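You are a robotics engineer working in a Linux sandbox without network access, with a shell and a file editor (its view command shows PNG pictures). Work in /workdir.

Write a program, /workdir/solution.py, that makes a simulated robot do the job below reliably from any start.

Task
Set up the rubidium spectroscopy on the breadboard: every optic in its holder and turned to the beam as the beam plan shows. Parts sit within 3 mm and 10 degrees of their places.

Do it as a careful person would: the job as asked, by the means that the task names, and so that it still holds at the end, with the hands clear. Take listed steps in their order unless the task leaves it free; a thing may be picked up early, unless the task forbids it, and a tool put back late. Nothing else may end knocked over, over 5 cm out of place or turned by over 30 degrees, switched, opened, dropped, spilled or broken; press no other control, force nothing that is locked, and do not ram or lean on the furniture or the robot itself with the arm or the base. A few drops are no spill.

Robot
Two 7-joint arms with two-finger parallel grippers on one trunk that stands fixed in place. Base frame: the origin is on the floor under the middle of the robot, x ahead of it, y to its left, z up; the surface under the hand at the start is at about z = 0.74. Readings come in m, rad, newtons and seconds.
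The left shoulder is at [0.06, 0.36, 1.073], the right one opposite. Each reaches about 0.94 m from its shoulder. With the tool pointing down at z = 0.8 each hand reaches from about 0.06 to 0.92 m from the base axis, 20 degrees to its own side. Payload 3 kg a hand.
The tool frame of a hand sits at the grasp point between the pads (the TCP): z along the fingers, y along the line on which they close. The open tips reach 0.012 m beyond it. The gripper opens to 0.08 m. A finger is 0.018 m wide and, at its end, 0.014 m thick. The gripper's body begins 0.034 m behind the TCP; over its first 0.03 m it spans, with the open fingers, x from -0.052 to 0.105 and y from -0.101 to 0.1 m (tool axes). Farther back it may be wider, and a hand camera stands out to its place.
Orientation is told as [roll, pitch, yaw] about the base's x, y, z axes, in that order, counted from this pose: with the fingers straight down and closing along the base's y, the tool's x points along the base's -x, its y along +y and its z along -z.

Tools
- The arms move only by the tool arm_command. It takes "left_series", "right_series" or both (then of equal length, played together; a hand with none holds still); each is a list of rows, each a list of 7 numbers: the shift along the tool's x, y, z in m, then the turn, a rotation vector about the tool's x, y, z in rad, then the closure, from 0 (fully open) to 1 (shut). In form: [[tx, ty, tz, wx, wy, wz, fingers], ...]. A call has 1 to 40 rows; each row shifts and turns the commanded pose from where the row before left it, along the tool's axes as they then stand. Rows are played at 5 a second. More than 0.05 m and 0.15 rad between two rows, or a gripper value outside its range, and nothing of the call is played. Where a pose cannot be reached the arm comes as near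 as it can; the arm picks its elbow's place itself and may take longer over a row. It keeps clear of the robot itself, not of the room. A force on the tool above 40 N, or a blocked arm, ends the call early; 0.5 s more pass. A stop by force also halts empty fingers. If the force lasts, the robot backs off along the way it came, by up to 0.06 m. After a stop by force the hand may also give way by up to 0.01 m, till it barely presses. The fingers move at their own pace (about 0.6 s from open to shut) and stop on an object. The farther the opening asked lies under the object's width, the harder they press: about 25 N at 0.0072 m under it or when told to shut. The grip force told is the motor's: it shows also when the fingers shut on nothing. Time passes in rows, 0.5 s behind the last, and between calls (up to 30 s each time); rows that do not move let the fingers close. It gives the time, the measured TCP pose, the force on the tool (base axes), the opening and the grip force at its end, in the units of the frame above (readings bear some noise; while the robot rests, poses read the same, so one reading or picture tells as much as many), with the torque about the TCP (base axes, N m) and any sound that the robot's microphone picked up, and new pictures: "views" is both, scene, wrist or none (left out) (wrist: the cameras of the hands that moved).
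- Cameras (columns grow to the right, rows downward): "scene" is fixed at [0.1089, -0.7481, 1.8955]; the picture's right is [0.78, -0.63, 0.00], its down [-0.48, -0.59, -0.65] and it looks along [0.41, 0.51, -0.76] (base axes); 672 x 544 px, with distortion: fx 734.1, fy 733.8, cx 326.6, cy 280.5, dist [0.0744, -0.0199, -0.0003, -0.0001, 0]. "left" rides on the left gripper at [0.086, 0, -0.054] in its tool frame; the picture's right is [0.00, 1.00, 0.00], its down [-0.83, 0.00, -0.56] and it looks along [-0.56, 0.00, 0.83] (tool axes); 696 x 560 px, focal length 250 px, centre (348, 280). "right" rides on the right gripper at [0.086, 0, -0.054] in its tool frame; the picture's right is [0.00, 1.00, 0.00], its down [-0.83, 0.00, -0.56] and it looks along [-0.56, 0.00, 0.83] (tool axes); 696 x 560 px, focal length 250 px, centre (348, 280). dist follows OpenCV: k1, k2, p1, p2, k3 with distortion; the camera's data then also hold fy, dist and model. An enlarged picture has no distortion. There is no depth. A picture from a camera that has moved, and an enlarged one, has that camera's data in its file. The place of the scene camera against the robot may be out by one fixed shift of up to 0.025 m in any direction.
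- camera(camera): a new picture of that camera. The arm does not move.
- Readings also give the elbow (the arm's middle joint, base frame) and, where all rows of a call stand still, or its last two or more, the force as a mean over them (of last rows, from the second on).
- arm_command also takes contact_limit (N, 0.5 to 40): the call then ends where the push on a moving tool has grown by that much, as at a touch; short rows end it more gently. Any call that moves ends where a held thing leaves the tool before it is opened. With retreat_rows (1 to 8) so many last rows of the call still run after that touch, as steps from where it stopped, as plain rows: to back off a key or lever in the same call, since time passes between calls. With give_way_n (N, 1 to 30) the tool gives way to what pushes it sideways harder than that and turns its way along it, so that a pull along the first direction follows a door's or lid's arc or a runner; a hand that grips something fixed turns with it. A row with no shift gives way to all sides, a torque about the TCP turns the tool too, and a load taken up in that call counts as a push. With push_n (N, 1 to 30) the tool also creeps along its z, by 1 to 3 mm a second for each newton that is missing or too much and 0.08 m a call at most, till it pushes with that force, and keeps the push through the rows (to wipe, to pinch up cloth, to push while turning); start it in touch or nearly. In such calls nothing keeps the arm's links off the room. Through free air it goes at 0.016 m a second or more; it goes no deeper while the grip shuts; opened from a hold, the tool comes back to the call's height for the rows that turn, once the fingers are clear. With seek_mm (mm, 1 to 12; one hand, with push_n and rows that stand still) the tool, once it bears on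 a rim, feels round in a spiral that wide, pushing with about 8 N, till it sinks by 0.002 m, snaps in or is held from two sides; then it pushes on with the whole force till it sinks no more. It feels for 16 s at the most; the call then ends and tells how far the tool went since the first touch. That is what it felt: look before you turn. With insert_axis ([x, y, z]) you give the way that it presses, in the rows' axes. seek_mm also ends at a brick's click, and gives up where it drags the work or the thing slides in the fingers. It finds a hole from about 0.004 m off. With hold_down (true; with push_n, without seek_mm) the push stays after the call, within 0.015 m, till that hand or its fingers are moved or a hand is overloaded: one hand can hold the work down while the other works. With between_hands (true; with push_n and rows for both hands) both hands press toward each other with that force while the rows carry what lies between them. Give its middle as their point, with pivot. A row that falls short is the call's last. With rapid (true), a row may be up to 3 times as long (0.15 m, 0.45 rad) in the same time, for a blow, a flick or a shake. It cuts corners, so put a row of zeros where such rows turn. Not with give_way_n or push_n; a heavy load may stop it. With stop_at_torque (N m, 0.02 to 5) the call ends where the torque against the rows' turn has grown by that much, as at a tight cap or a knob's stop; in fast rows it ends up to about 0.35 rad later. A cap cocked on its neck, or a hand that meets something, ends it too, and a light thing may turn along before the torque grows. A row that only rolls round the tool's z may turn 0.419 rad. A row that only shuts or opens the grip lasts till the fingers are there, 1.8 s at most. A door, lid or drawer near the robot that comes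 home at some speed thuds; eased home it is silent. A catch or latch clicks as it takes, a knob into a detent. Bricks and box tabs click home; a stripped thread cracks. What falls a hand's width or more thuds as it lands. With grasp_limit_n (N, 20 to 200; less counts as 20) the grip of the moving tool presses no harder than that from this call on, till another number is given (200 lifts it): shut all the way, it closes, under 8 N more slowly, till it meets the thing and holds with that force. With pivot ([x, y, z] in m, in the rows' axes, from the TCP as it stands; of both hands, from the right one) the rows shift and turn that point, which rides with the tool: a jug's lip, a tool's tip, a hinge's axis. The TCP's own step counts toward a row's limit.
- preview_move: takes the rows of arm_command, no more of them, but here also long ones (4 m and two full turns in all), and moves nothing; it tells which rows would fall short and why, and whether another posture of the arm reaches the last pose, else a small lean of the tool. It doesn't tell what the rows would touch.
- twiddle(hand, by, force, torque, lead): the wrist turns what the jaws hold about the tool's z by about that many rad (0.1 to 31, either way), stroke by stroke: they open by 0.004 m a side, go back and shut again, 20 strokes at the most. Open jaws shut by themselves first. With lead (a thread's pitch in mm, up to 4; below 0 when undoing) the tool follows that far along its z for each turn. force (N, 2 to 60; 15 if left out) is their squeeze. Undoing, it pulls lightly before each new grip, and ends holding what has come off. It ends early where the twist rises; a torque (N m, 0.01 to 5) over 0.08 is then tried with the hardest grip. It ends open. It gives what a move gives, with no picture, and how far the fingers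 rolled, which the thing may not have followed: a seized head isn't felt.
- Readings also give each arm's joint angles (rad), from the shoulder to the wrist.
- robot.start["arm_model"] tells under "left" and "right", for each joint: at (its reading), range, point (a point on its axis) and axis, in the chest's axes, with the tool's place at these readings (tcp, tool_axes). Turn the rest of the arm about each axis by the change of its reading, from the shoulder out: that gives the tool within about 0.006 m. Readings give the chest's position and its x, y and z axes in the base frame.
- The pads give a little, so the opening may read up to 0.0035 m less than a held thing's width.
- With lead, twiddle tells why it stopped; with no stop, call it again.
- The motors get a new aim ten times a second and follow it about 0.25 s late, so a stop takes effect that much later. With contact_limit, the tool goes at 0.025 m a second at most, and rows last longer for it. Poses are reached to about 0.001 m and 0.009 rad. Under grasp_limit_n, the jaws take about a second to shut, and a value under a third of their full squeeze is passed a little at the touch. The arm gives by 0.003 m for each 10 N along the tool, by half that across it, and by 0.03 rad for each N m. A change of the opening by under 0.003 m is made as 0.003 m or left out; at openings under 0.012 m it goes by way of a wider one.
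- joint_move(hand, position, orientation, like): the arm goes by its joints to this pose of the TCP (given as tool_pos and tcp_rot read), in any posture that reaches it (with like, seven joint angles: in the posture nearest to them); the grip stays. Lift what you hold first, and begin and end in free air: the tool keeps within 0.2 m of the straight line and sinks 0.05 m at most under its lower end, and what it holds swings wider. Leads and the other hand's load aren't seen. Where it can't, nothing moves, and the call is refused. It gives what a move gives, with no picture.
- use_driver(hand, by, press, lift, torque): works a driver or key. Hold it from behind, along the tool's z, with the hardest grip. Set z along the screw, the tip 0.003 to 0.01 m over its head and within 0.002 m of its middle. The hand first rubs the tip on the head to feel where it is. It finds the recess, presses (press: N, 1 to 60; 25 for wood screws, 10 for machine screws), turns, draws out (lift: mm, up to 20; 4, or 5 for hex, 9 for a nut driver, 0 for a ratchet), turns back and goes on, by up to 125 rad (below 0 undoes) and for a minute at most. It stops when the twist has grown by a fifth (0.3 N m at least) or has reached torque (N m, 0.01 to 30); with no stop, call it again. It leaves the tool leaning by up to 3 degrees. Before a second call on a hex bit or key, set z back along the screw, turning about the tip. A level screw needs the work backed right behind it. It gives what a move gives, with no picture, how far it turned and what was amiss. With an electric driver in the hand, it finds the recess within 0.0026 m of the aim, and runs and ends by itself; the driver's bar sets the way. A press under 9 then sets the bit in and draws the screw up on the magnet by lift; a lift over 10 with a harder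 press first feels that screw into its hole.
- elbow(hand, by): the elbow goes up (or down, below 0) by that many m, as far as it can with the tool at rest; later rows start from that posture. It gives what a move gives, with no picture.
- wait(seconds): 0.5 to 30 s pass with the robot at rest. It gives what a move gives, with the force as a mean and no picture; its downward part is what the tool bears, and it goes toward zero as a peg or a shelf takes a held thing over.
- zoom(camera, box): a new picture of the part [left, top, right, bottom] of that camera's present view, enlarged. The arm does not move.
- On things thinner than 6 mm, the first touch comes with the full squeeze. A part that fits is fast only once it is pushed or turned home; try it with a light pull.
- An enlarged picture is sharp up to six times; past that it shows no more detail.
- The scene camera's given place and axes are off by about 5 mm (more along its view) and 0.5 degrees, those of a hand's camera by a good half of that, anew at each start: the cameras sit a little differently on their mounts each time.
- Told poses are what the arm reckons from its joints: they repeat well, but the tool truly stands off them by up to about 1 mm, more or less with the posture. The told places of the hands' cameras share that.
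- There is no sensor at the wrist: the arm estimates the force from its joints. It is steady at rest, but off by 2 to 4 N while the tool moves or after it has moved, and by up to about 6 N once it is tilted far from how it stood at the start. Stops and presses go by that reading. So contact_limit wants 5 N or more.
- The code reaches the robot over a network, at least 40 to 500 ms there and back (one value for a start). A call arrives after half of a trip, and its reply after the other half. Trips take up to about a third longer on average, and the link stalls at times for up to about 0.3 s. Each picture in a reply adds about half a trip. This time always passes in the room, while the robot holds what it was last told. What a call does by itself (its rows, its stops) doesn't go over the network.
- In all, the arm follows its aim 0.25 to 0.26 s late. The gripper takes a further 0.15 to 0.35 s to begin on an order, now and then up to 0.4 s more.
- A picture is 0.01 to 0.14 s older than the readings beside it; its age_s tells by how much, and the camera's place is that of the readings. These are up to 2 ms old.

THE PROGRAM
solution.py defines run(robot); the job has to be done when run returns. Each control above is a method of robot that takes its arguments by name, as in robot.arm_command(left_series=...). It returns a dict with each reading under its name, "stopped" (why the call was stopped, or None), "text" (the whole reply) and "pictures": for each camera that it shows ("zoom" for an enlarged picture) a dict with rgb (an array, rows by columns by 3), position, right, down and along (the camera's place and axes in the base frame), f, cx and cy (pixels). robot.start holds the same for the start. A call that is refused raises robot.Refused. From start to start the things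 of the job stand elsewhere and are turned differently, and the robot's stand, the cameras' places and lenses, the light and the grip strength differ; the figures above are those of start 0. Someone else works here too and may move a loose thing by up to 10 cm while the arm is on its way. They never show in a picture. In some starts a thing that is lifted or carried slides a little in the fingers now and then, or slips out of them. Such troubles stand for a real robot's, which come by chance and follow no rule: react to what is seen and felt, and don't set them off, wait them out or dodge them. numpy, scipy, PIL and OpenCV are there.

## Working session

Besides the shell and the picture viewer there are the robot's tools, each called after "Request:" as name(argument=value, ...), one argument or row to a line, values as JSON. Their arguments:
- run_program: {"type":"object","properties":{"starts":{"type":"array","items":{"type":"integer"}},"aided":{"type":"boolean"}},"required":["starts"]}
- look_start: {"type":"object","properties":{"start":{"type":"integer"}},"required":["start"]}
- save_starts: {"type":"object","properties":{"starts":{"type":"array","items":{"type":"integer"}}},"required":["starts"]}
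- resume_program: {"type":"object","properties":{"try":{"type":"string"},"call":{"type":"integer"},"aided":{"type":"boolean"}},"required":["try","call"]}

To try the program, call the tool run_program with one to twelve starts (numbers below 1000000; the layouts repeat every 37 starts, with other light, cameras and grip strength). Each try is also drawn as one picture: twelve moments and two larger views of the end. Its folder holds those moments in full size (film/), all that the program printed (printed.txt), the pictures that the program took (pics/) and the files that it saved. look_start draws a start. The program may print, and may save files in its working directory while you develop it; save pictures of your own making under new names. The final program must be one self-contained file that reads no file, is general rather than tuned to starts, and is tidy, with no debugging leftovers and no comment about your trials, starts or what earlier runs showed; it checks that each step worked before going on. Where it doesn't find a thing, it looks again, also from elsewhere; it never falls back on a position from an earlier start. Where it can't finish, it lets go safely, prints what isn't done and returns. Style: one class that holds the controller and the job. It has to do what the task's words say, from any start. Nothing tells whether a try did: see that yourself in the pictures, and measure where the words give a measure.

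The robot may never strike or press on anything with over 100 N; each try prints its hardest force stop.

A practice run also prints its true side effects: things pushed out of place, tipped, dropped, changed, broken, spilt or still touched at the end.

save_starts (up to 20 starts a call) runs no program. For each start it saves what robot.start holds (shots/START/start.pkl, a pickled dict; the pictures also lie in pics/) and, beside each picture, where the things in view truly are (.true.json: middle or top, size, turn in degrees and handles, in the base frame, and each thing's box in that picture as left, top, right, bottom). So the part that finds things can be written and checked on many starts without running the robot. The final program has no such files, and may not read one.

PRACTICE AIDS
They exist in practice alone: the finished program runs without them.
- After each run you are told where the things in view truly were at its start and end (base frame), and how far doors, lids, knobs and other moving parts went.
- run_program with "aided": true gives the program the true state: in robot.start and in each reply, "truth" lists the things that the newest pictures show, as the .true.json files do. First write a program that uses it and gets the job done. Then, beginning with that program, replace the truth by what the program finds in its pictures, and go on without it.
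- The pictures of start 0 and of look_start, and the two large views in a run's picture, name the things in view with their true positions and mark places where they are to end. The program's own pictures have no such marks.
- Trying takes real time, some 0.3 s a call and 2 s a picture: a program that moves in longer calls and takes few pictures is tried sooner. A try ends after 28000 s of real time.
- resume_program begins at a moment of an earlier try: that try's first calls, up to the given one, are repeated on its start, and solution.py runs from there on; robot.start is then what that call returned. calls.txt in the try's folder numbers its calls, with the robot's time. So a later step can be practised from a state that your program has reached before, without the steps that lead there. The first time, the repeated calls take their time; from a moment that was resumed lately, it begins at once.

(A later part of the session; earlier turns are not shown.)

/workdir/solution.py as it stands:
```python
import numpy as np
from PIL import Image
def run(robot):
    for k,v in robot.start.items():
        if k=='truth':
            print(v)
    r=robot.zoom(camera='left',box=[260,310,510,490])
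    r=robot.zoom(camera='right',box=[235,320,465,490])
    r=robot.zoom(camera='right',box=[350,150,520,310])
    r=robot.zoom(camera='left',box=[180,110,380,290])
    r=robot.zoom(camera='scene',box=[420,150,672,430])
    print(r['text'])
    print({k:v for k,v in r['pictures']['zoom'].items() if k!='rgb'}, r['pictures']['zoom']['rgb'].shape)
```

View /workdir/runs/003_start0/film.png

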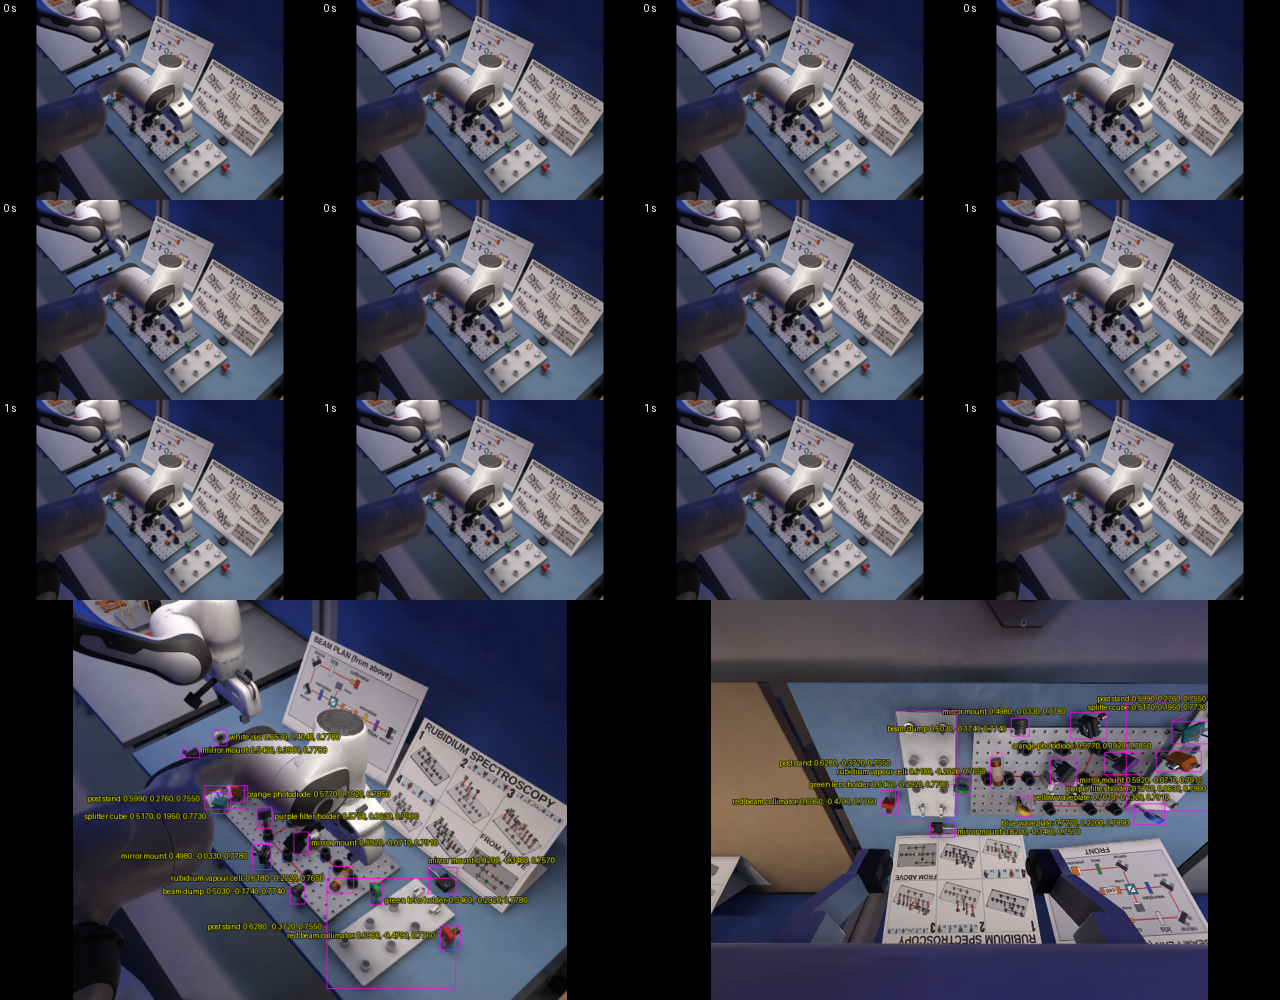

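View /workdir/runs/003_start0/pics/001_zoom.png

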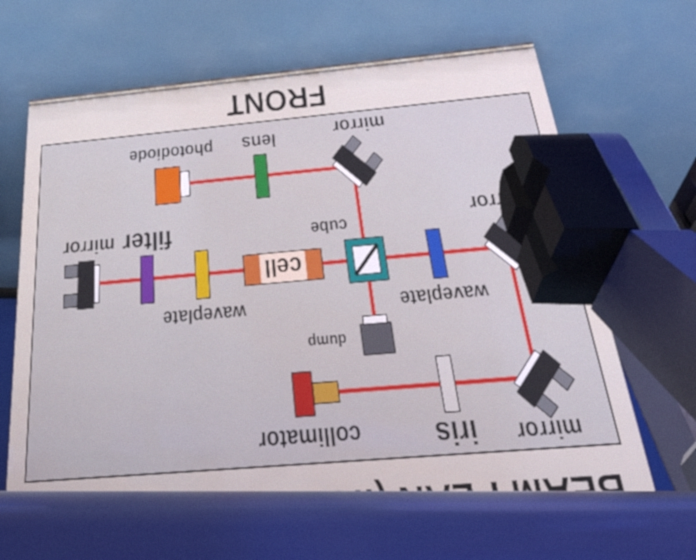

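View /workdir/runs/003_start0/pics/002_zoom.png

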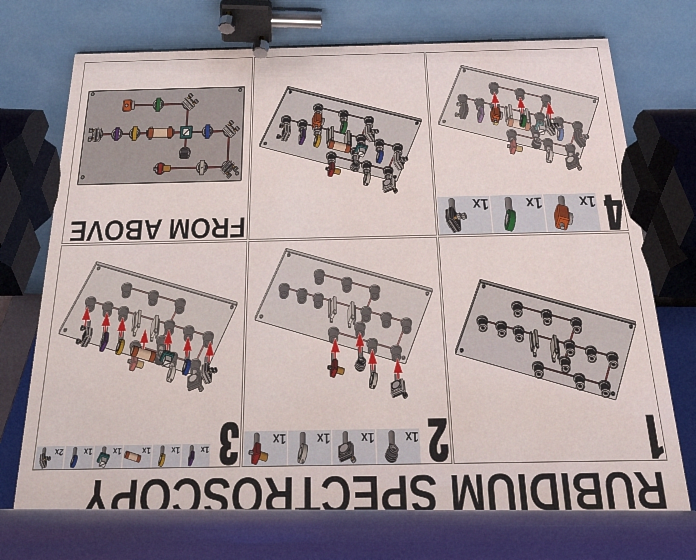

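View /workdir/runs/003_start0/pics/003_zoom.png

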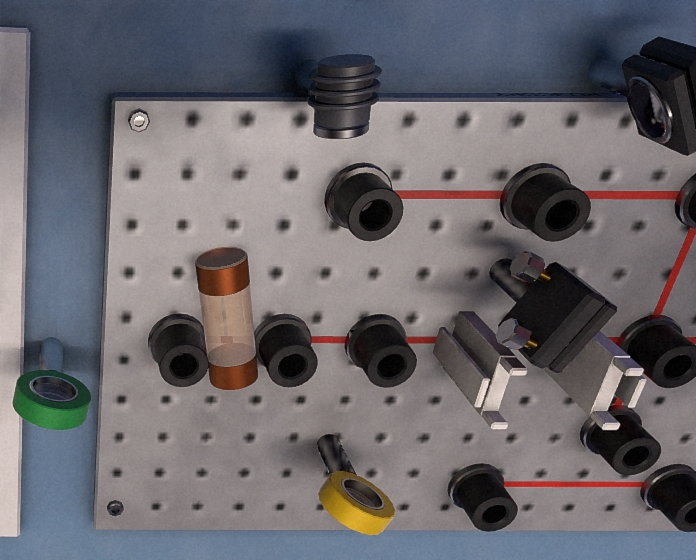

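View /workdir/runs/003_start0/pics/004_zoom.png

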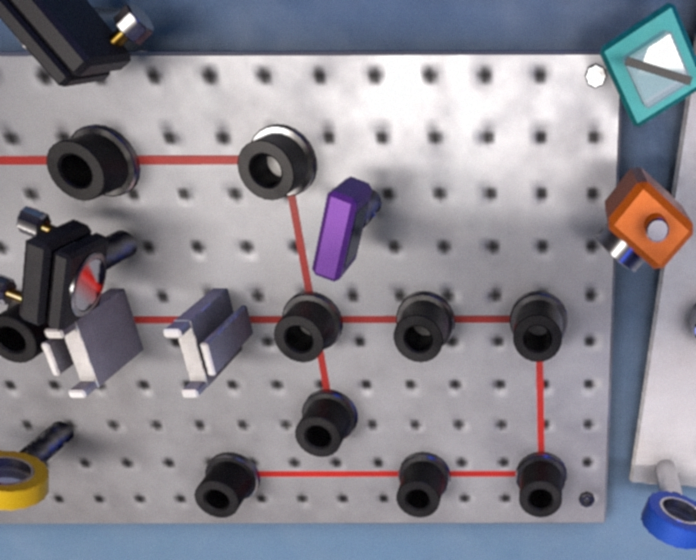

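```bash
cd /workdir; mkdir -p dev out
python3 -c "
import pickle,numpy as np,cv2,json
ims=[]
for s in range(2,8):
    d=pickle.load(open(f'shots/{s}/start.pkl','rb'))
    ims.append(d['pictures']['scene']['rgb'])
    print(s,d['left_tool_pos'],d['right_tool_pos'],d['pictures']['scene']['position'],d['pictures']['left']['f'],d['pictures']['right']['f'], d['pictures']['scene']['rgb'].shape,d['pictures']['left']['rgb'].shape,d['chest position'])
im=np.vstack([np.hstack(ims[:3]),np.hstack(ims[3:])])
cv2.imwrite('out/a.png',im[:,:,::-1])
S=set()
for s in range(12):
    for t in json.load(open(f'shots/{s}/pics/000_left.true.json'))['things']: S.add((t['name'],tuple(t['size'])))
print(sorted(S))
"; pip list 2>/dev/null; which gcc g++ cc clang; lscpu | grep -E "Model name|Flags" | cut -c1-600
```

```text
2 [0.6059, 0.1342, 1.0126] [0.4646, -0.3819, 1.0675] [ 0.294  -0.0109  1.8828] 250.2 250.2 (544, 672, 3) (560, 696, 3) [-0.0001, 0.0001, 1.073]
3 [0.6543, 0.2356, 1.0243] [0.5153, -0.2514, 1.0573] [ 0.408  -0.0793  1.8657] 250.2 250.2 (544, 672, 3) (560, 696, 3) [0.0002, -0.0, 1.073]
4 [0.5051, 0.3387, 1.0946] [0.5726, -0.1995, 1.0547] [0.3897 0.8565 1.5112] 250.2 250.2 (544, 672, 3) (560, 696, 3) [-0.0, -0.0001, 1.0731]
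5 [0.5398, 0.3214, 1.0211] [0.6363, -0.2226, 1.0207] [0.3708 0.2495 2.1564] 250.2 250.2 (544, 672, 3) (560, 696, 3) [0.0002, -0.0, 1.0729]
6 [0.4622, 0.3079, 1.0452] [0.6787, -0.1446, 1.0749] [0.0655 0.9388 1.7535] 250.2 250.2 (544, 672, 3) (560, 696, 3) [-0.0001, 0.0001, 1.073]
7 [0.5144, 0.3608, 1.0268] [0.6493, -0.1142, 1.0558] [ 0.256  -0.7695  1.2219] 250.2 250.2 (544, 672, 3) (560, 696, 3) [-0.0001, 0.0, 1.0729]
[('beam dump', (0.022, 0.028, 0.068)), ('blue waveplate', (0.038, 0.013, 0.076)), ('green lens holder', (0.038, 0.013, 0.076)), ('mirror mount', (0.038, 0.034, 0.076)), ('orange photodiode', (0.032, 0.033, 0.09)), ('post stand', (0.132, 0.29, 0.031)), ('purple filter holder', (0.036, 0.013, 0.074)), ('red beam collimator', (0.03, 0.046, 0.072)), ('rubidium vapour cell', (0.07, 0.025, 0.025)), ('splitter cube', (0.034, 0.034, 0.067)), ('white iris', (0.038, 0.013, 0.076)), ('yellow waveplate', (0.038, 0.013, 0.076))]which: no gcc in (/usr/local/sbin:/usr/local/bin:/usr/sbin:/usr/bin:/sbin:/bin)
which: no g++ in (/usr/local/sbin:/usr/local/bin:/usr/sbin:/usr/bin:/sbin:/bin)
which: no cc in (/usr/local/sbin:/usr/local/bin:/usr/sbin:/usr/bin:/sbin:/bin)
which: no clang in (/usr/local/sbin:/usr/local/bin:/usr/sbin:/usr/bin:/sbin:/bin)
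bash: lscpu: command not found
```

View /workdir/out/a.png

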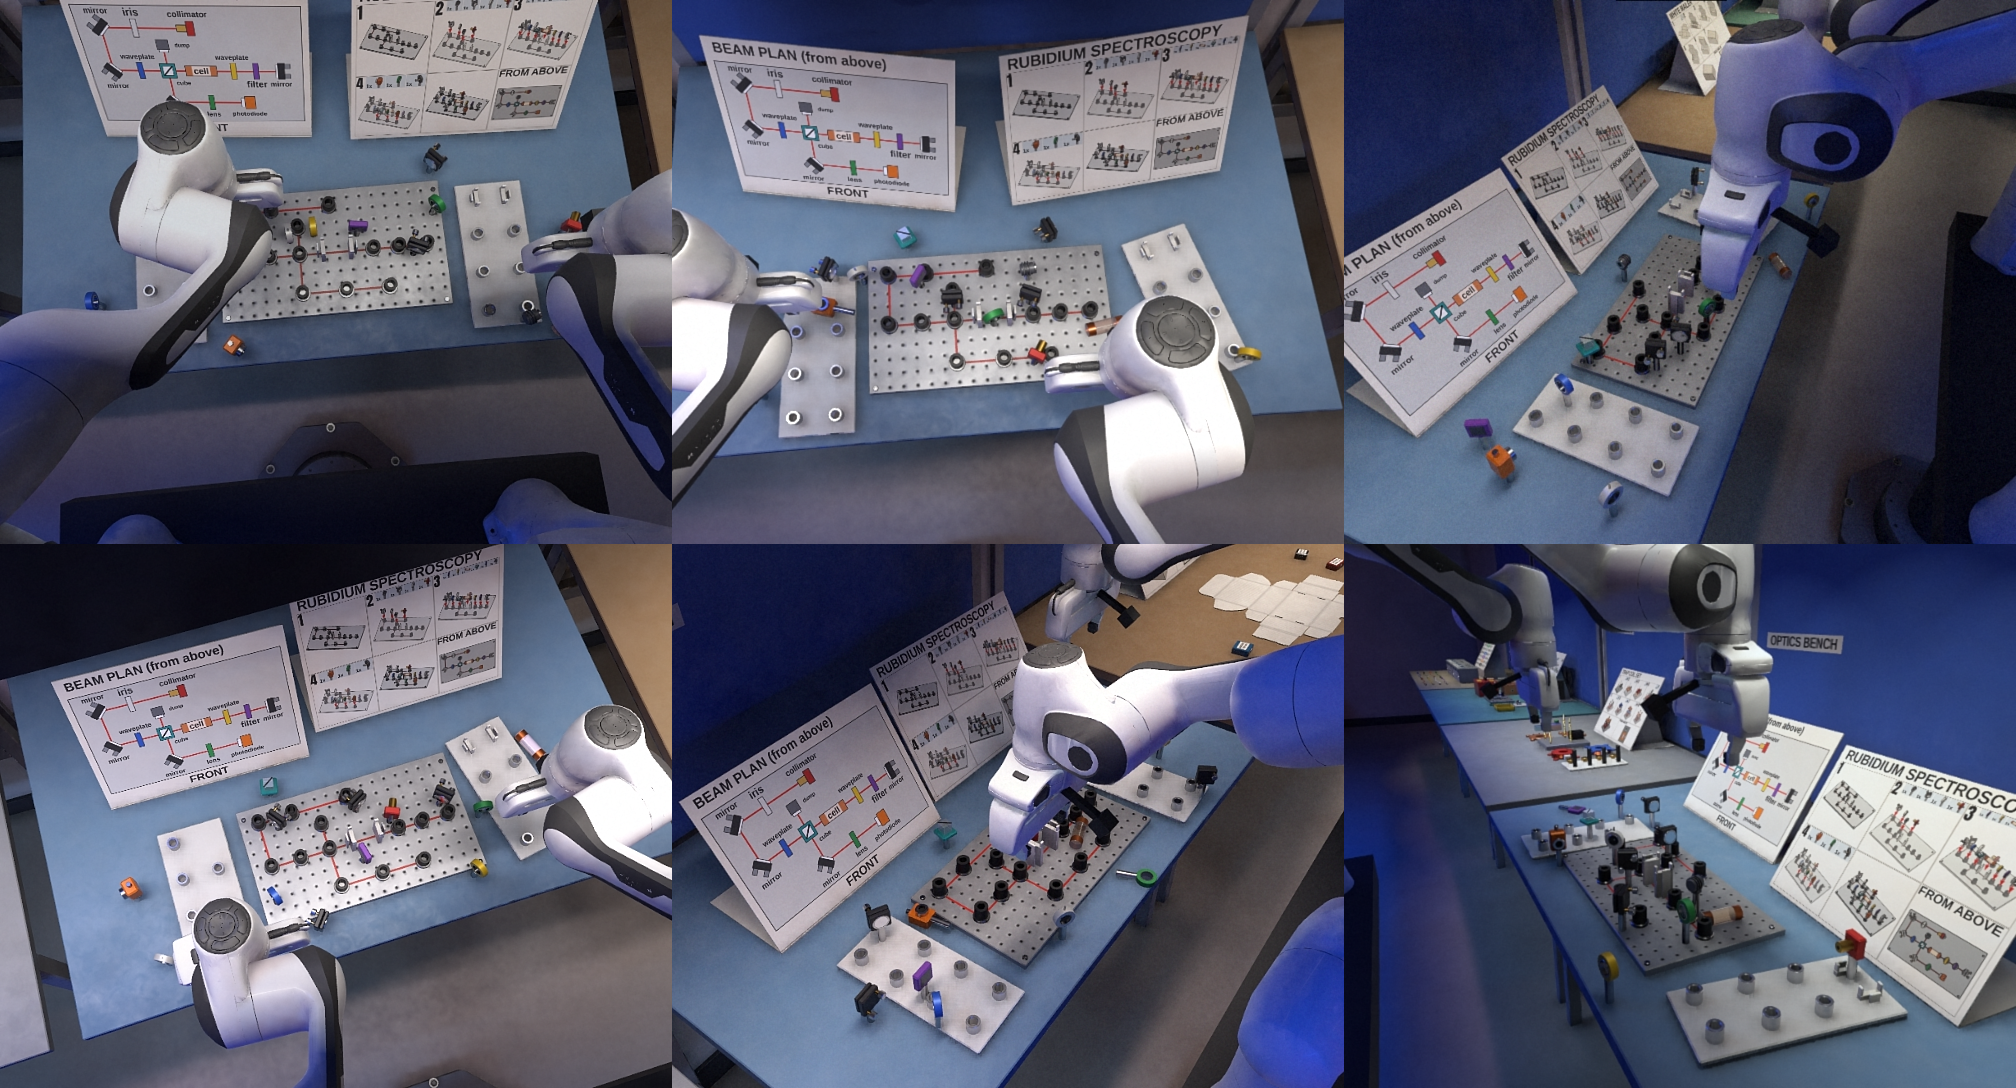

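```bash
cd /workdir; cat > dev/base.py <<'EOF'
import numpy as np, pickle, time
from scipy.spatial.transform import Rotation as Rot
R0=np.diag([-1.,1.,-1.])
def rz(a): return Rot.from_rotvec([0,0,a]).as_matrix()
def ry(a): return Rot.from_rotvec([0,a,0]).as_matrix()
def rx(a): return Rot.from_rotvec([a,0,0]).as_matrix()
def rpy(v): return rz(v[2])@ry(v[1])@rx(v[0])@R0
CAM=np.array([0.086,0,-0.054])
class Bot:
    def __init__(s,robot):
        s.robot=robot; s.r=robot.start; s.log=[]
        s.cmd={h:s.pose(h) for h in('left','right')}; s.grip={'left':0.,'right':0.}
    def pose(s,h): return np.array(s.r[h+'_tool_pos']),rpy(s.r[h+'_tcp_rot'])
    def note(s,r,tag):
        if 'left_tool_pos' in r: s.r=r
        d={k:v for k,v in r.items() if k!='pictures'}; d['tag']=tag; d['state']={k:v for k,v in s.r.items() if k not in('pictures','text','truth','arm_model')}
        d['pictures']=r.get('pictures',{})
        s.log.append(d); return r
    def rows(s,h,p,R,step=0.045,turn=0.14):
        p0,Ra=s.cmd[h]
        w=Rot.from_matrix(Ra.T@R).as_rotvec()
        n=max(1,int(np.ceil(max(np.linalg.norm(p-p0)/step,np.linalg.norm(w)/turn))))
        out=[];Rc=Ra
        for i in range(n):
            out.append([*(Rc.T@(p-p0)/n),*(w/n),s.grip[h]]); Rc=Rc@Rot.from_rotvec(w/n).as_matrix()
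        return [[float(x) for x in r] for r in out]
    def move(s,h,p,R,step=0.045,turn=0.14,tag='move',hold=0,**kw):
        p=np.array(p,float)
        rows=s.rows(h,p,R,step,turn)+[[0,0,0,0,0,0,s.grip[h]]]*hold
        while rows:
            r=s.note(s.robot.arm_command(**{h+'_series':rows[:40]},views='none',**kw),tag); rows=rows[40:]
            if r['stopped']: print('STOP',r['stopped']); break
        q,Q=s.pose(h)
        e=np.linalg.norm(q-p); a=np.linalg.norm(Rot.from_matrix(Q.T@R).as_rotvec())
        print(tag,h,np.round(p,4),'err mm',np.round((q-p)*1e3,1),'rad',round(a,4),'F',r[h+'_contact_force'],'gap',r[h+'_finger_gap'],'t',r['clock'])
        s.cmd[h]=(p,R) if (e<0.003 and a<0.02 and not r['stopped']) else (q,Q)
        return r
    def campose(s,h):
        p,R=s.pose(h); a=np.arctan2(0.563,0.8265)
        A=np.array([[0,1,0],[-np.cos(a),0,-np.sin(a)],[-np.sin(a),0,np.cos(a)]])
        return p+R@CAM,A@R.T
    def zoom_at(s,h,pt,mag,tag):
        c,A=s.campose(h); v=A@(np.array(pt)-c); u=348+250.2*v[0]/v[2]; w=280+250.2*v[1]/v[2]
        hw,hh=348/mag,280/mag
        u=min(max(u,hw),696-hw); w=min(max(w,hh),560-hh)
        return s.note(s.robot.zoom(camera=h,box=[int(round(x)) for x in(u-hw,w-hh,u+hw,w+hh)]),tag)
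    def shot(s,h,tag): return s.note(s.robot.camera(camera=h),tag)
    def save(s): pickle.dump(s.log,open('log.pkl','wb'))
EOF
cat dev/base.py > solution.py; cat >> solution.py <<'EOF'
def run(robot):
    b=Bot(robot); T=robot.start['truth']
    t0=time.time()
    try:
        b.move('left',[0.45,0.55,1.1],R0)
        for h in('right','left'):
            if h=='left': b.move('right',[0.45,-0.55,1.1],R0)
            sg=1 if h=='left' else -1
            # board from above and oblique
            for y in (0.08,-0.04,-0.16) if h=='right' else (0.08,):
                b.move(h,[0.62,y,1.0],R0); b.shot(h,'board'); b.zoom_at(h,[0.62,y,0.753],2.5,'board')
            for t in T:
                c=np.array(t['centre'])
                if (c[1]>0)!=(h=='left'): continue
                for yaw,el,d in((0,0.9,0.26),(-0.9,0.75,0.26),(0.9,0.75,0.26),(0,0.05,0.28)):
                    R=rz(yaw)@R0
                    cam=c+d*np.array([-np.sin(el)*np.cos(yaw),-np.sin(el)*np.sin(yaw),np.cos(el)])
                    p=cam-R@CAM
                    if p[0]>0.8: continue
                    b.move(h,p,R)
                    b.zoom_at(h,c,5 if t['name']!='post stand' else 1.6,(t['name'],t['centre'],t['yaw'],t['tilt']))
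    finally:
        b.save(); print(time.time()-t0)
EOF
```

```text
(no output)
```

Request:
run_program(
  starts=[0],
  aided=true,
)

```text
start 0: the program ran to its end; ended at 188 s after 140 calls; force stops 0; side effects: none; picture: runs/004_start0/film.png
truly, at the start (base frame, m): rubidium vapour cell middle [0.618, -0.202, 0.765], turned -168.0 degrees; blue waveplate middle [0.727, 0.22, 0.789], turned -108.0 degrees; mirror mount middle [0.592, -0.071, 0.791], turned 155.0 degrees; orange photodiode middle [0.577, 0.192, 0.785], turned 51.0 degrees; white iris middle [0.653, 0.404, 0.778], turned -11.0 degrees; mirror mount middle [0.546, 0.39, 0.778], turned 7.0 degrees; purple filter holder middle [0.576, 0.063, 0.79], turned -21.0 degrees; splitter cube middle [0.517, 0.195, 0.773], turned 30.0 degrees; green lens holder middle [0.646, -0.292, 0.778], turned -101.0 degrees; mirror mount middle [0.498, -0.033, 0.778], turned 33.0 degrees; red beam collimator middle [0.696, -0.479, 0.776], turned 78.0 degrees; yellow waveplate middle [0.701, -0.132, 0.791], turned -111.0 degrees; mirror mount middle [0.82, -0.348, 0.757], turned -2.0 degrees; beam dump middle [0.503, -0.174, 0.774], turned 97.0 degrees; post stand middle [0.599, 0.276, 0.755], turned -95.0 degrees; post stand middle [0.628, -0.372, 0.755], turned -92.0 degrees
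truly, at the end (base frame, m): rubidium vapour cell middle [0.618, -0.202, 0.765], turned -168.0 degrees; blue waveplate middle [0.727, 0.22, 0.789], turned -108.0 degrees; mirror mount middle [0.592, -0.071, 0.791], turned 155.0 degrees; orange photodiode middle [0.577, 0.192, 0.785], turned 51.0 degrees; white iris middle [0.653, 0.404, 0.778], turned -11.0 degrees; mirror mount middle [0.546, 0.39, 0.778], turned 7.0 degrees; purple filter holder middle [0.576, 0.063, 0.79], turned -21.0 degrees; splitter cube middle [0.517, 0.195, 0.773], turned 30.0 degrees; green lens holder middle [0.646, -0.292, 0.778], turned -101.0 degrees; mirror mount middle [0.498, -0.033, 0.778], turned 33.0 degrees; red beam collimator middle [0.696, -0.479, 0.776], turned 78.0 degrees; yellow waveplate middle [0.701, -0.132, 0.791], turned -111.0 degrees; mirror mount middle [0.82, -0.348, 0.757], turned -2.0 degrees; beam dump middle [0.503, -0.174, 0.774], turned 97.0 degrees; post stand middle [0.599, 0.276, 0.755], turned -95.0 degrees; beam plan middle [0.999, 0.194, 0.873], turned -81.0 degrees
F [-1.6, -0.2, -1.9] gap 0.0801 t 125.7
move left [0.5203 0.2635 0.9212] err mm [1.  0.3 0.6] rad 0.0067 F [-0.9, 0.8, -1.7] gap 0.0801 t 127.9
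move left [0.5203 0.1205 0.9212] err mm [ 1.1 -0.2  0.1] rad 0.0041 F [-0.5, 1.7, -0.3] gap 0.0801 t 131.4
move left [0.649  0.192  1.0107] err mm [ 1.2 -0.3 -0.1] rad 0.0057 F [-1.9, 0.0, -0.1] gap 0.0801 t 133.6
move left [0.5353 0.404  0.8856] err mm [2.  0.  0.1] rad 0.004 F [1.1, 0.3, -0.7] gap 0.0801 t 135.9
move left [0.5963 0.4755 0.9142] err mm [ 2.1 -0.6  0.3] rad 0.007 F [-1.3, -0.1, 0.7] gap 0.0801 t 138.1
move left [0.5963 0.3325 0.9142] err mm [ 1.6 -0.3  0.4] rad 0.0036 F [0.3, 2.4, 1.3] gap 0.0801 t 141.5
move left [0.725  0.404  1.0037] err mm [ 1.4 -1.3  0.3] rad 0.0071 F [-0.4, -0.3, -1.9] gap 0.0801 t 143.8
move left [0.4283 0.39   0.8856] err mm [1.7 0.5 0.4] rad 0.0041 F [0.9, -0.4, -0.1] gap 0.0801 t 146.2
move left [0.4893 0.4615 0.9142] err mm [ 2.1 -0.2  0.5] rad 0.0082 F [-0.2, -0.4, -1.3] gap 0.0801 t 148.5
move left [0.4893 0.3185 0.9142] err mm [ 1.2 -0.5 -0. ] rad 0.0054 F [0.0, 2.6, 0.6] gap 0.0801 t 152.2
move left [0.618  0.39   1.0037] err mm [ 2.  -0.7  0.6] rad 0.0119 F [-2.0, 0.8, -1.6] gap 0.0801 t 154.5
move left [0.4583 0.063  0.8976] err mm [-0.1  0.   0.1] rad 0.0067 F [0.4, 0.6, 1.5] gap 0.0801 t 157.1
move left [0.5193 0.1345 0.9262] err mm [0.4 0.  0.1] rad 0.0111 F [-1.2, -1.6, -2.2] gap 0.0801 t 159.4
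move left [ 0.5193 -0.0085  0.9262] err mm [-0.4 -0.3  0.6] rad 0.0085 F [1.8, 1.3, -0.9] gap 0.0801 t 163.0
move left [0.648  0.063  1.0157] err mm [ 0.6 -1.8  1. ] rad 0.0104 F [-1.4, 0.3, -0.7] gap 0.0801 t 165.2
move left [0.3993 0.195  0.8806] err mm [1.5 0.3 0.5] rad 0.007 F [0.1, -1.9, 0.8] gap 0.0801 t 168.2
move left [0.4603 0.2665 0.9092] err mm [ 2.2  0.1 -0. ] rad 0.0102 F [0.7, -0.4, -0.3] gap 0.0801 t 170.5
move left [0.4603 0.1235 0.9092] err mm [ 1.5 -0.5  0.2] rad 0.0075 F [-2.9, 2.7, -2.0] gap 0.0801 t 173.9
move left [0.589  0.195  0.9987] err mm [ 1.1 -1.8  0.6] rad 0.012 F [-0.5, 0.1, -2.8] gap 0.0801 t 176.9
move left [0.4813 0.276  0.8626] err mm [ 2.1 -0.7  0.4] rad 0.0102 F [-0.1, -2.1, 1.3] gap 0.0801 t 178.8
move left [0.5423 0.3475 0.8912] err mm [ 2.6 -1.5  0.5] rad 0.0117 F [-1.7, -0.1, -2.1] gap 0.0801 t 181.0
move left [0.5423 0.2045 0.8912] err mm [ 1.1  1.1 -0.9] rad 0.0057 F [-1.6, -1.4, -1.2] gap 0.0801 t 185.2
move left [0.671  0.276  0.9807] err mm [-0.4  0.4  0. ] rad 0.0036 F [-1.1, -1.0, -0.3] gap 0.0801 t 187.4
240.0051875114441
```

```bash
cd /workdir; ls runs/004_start0 | head; ls -la runs/004_start0/log.pkl; cat > dev/sheet.py <<'EOF'
import numpy as np, cv2
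def sheet(ims,cols,scale=1.0,name='out/a.png'):
    ims=[cv2.resize(i,None,fx=scale,fy=scale,interpolation=cv2.INTER_AREA) if scale!=1 else i for i in ims]
    H=max(i.shape[0] for i in ims);W=max(i.shape[1] for i in ims)
    rows=(len(ims)+cols-1)//cols
    o=np.zeros((rows*H,cols*W,3),np.uint8)
    for k,i in enumerate(ims):
        if i.ndim==2: i=np.dstack([i]*3)
        o[k//cols*H:k//cols*H+i.shape[0],k%cols*W:k%cols*W+i.shape[1]]=i
    cv2.imwrite(name,o[:,:,::-1])
EOF
python3 -c "
import pickle,sys;sys.path.insert(0,'dev')
from sheet import *
L=pickle.load(open('runs/004_start0/log.pkl','rb'))
P=[(d['tag'],list(d['pictures'].values())[0]) for d in L if d['pictures']]
for i,(t,p) in enumerate(P): print(i,t if isinstance(t,str) else (t[0],t[2]),end='; ')
sheet([p['rgb'] for t,p in P[:6]],3,1.0)
print(P[1][1]['f'],P[1][1]['cx'],P[1][1]['cy'], L[3]['text'])
"
```

```text
calls.txt
film
film.png
log.pkl
pics
printed.txt
solution.py
-rw-r--r-- 1 agent agent 83549103 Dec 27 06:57 runs/004_start0/log.pkl
0 board; 1 board; 2 board; 3 board; 4 board; 5 board; 6 ('rubidium vapour cell', -168.0); 7 ('rubidium vapour cell', -168.0); 8 ('rubidium vapour cell', -168.0); 9 ('rubidium vapour cell', -168.0); 10 ('mirror mount', 155.0); 11 ('mirror mount', 155.0); 12 ('mirror mount', 155.0); 13 ('mirror mount', 155.0); 14 ('green lens holder', -101.0); 15 ('green lens holder', -101.0); 16 ('green lens holder', -101.0); 17 ('green lens holder', -101.0); 18 ('mirror mount', 33.0); 19 ('mirror mount', 33.0); 20 ('mirror mount', 33.0); 21 ('mirror mount', 33.0); 22 ('red beam collimator', 78.0); 23 ('red beam collimator', 78.0); 24 ('red beam collimator', 78.0); 25 ('red beam collimator', 78.0); 26 ('yellow waveplate', -111.0); 27 ('yellow waveplate', -111.0); 28 ('yellow waveplate',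 -111.0); 29 ('yellow waveplate', -111.0); 30 ('mirror mount', -2.0); 31 ('mirror mount', -2.0); 32 ('mirror mount', -2.0); 33 ('beam dump', 97.0); 34 ('beam dump', 97.0); 35 ('beam dump', 97.0); 36 ('beam dump', 97.0); 37 ('post stand', -92.0); 38 ('post stand', -92.0); 39 ('post stand', -92.0); 40 ('post stand', -92.0); 41 board; 42 board; 43 ('blue waveplate', -108.0); 44 ('blue waveplate', -108.0); 45 ('blue waveplate', -108.0); 46 ('blue waveplate', -108.0); 47 ('orange photodiode', 51.0); 48 ('orange photodiode', 51.0); 49 ('orange photodiode', 51.0); 50 ('orange photodiode', 51.0); 51 ('white iris', -11.0); 52 ('white iris', -11.0); 53 ('white iris', -11.0); 54 ('white iris', -11.0); 55 ('mirror mount', 7.0); 56 ('mirror mount', 7.0); 57 ('mirror mount', 7.0); 58 ('mirror mount', 7.0); 59 ('purple filter holder', -21.0); 60 ('purple filter holder', -21.0); 61 ('purple filter holder', -21.0); 62 ('purple filter holder', -21.0); 63 ('splitter cube', 30.0); 64 ('splitter cube', 30.0); 65 ('splitter cube', 30.0); 66 ('splitter cube', 30.0); 67 ('post stand', -95.0); 68 ('post stand', -95.0); 69 ('post stand', -95.0); 70 ('post stand', -95.0); 624.2 346.8 487.1 2.49 times; it has an f, cx and cy of its own
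```

View /workdir/out/a.png

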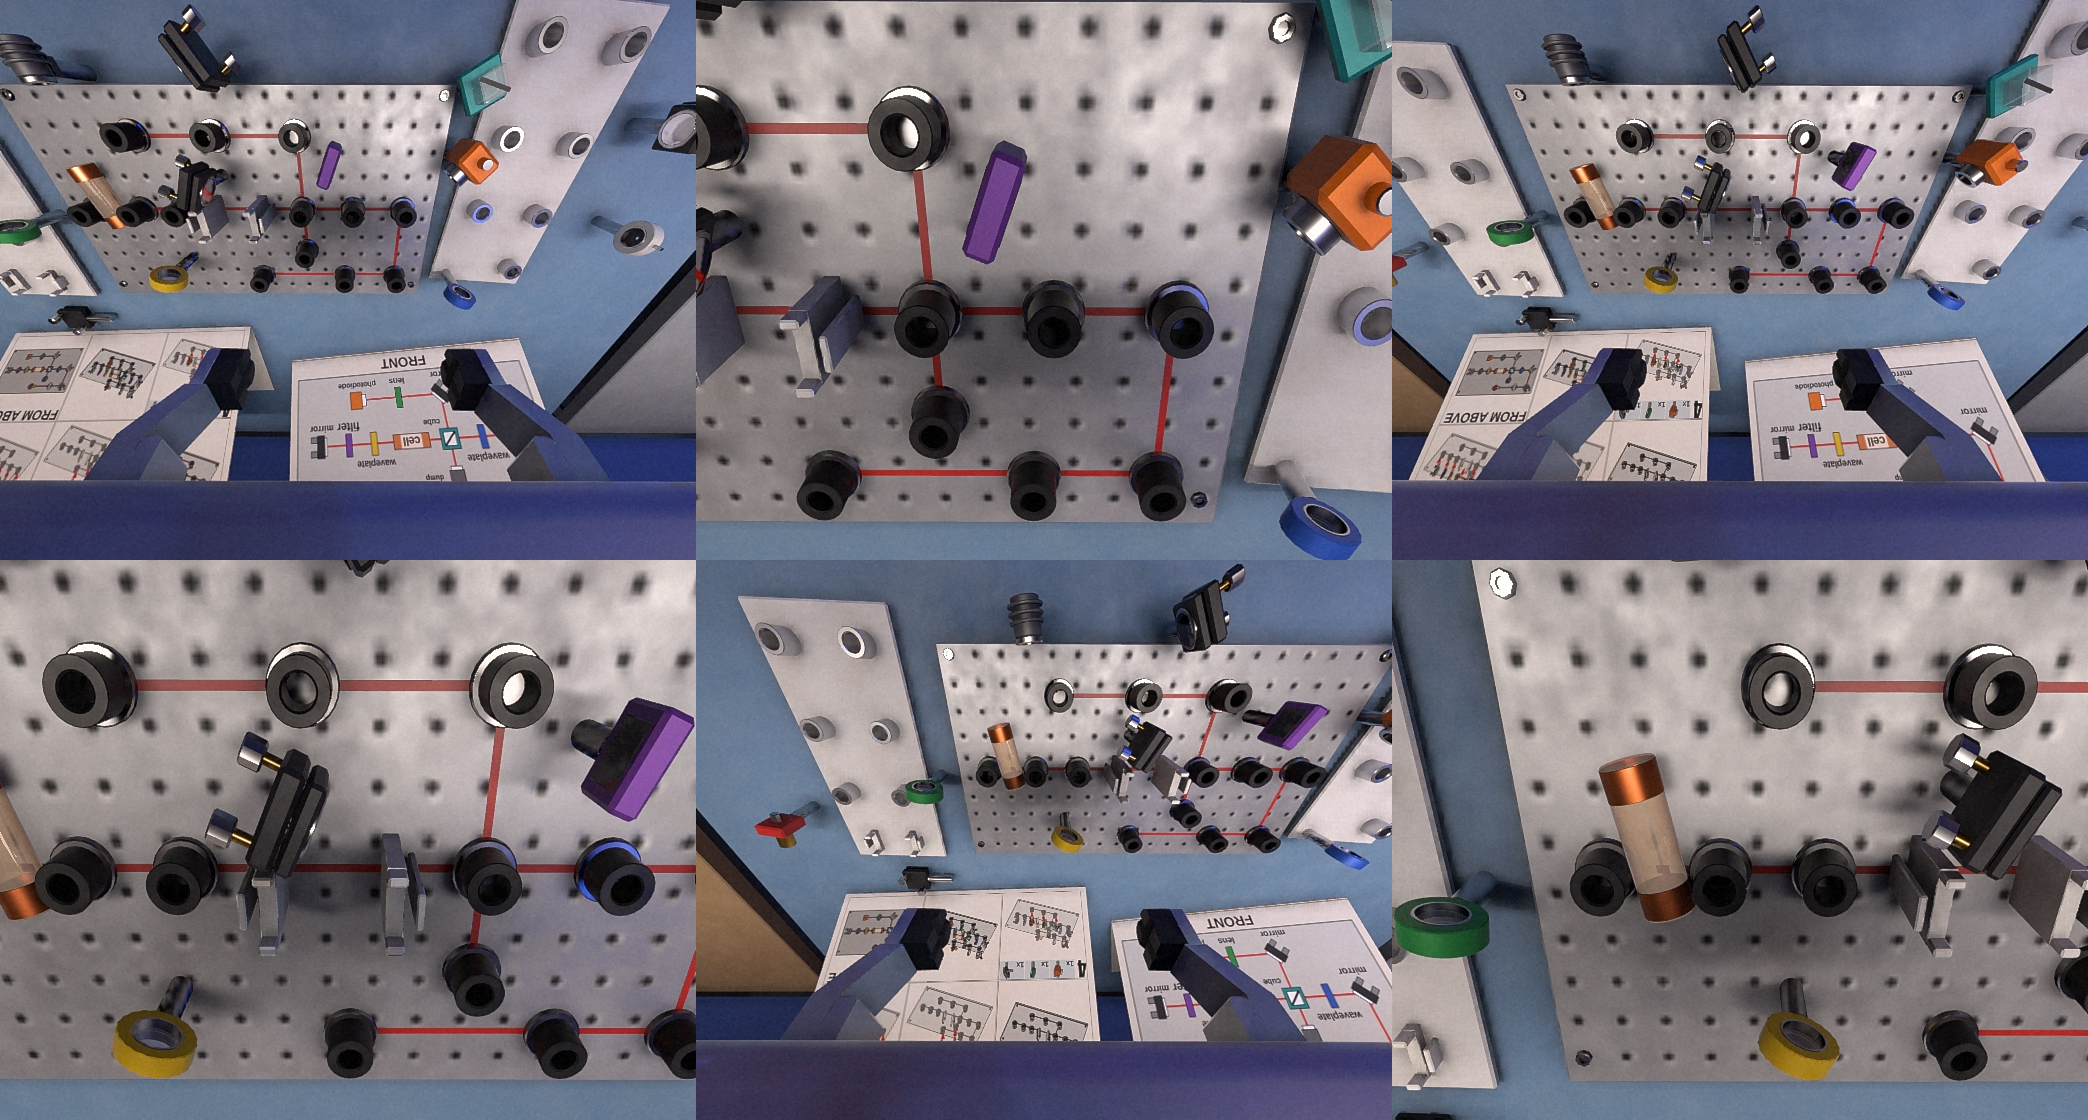

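```bash
cd /workdir; cat > dev/show.py <<'EOF'
import pickle,sys;sys.path.insert(0,'/workdir/dev')
from sheet import *
L=pickle.load(open(sys.argv[1]+'/log.pkl','rb'))
P=[(d['tag'],list(d['pictures'].values())[0]) for d in L if d['pictures']]
idx=[int(x) for x in sys.argv[2].split(',')]
crop=len(sys.argv)>5
sheet([P[i][1]['rgb'][:,int(sys.argv[5]):696-int(sys.argv[5])] if crop else P[i][1]['rgb'] for i in idx],int(sys.argv[3]),float(sys.argv[4]))
EOF
python3 dev/show.py runs/004_start0 18,19,20,21,55,56,57,58,30,31,32,13 4 0.8 100; cp out/a.png out/b.png;  python3 dev/show.py runs/004_start0 22,23,24,25,33,34,35,36,47,48,49,50 4 0.8 100;
```

```text
(no output)
```

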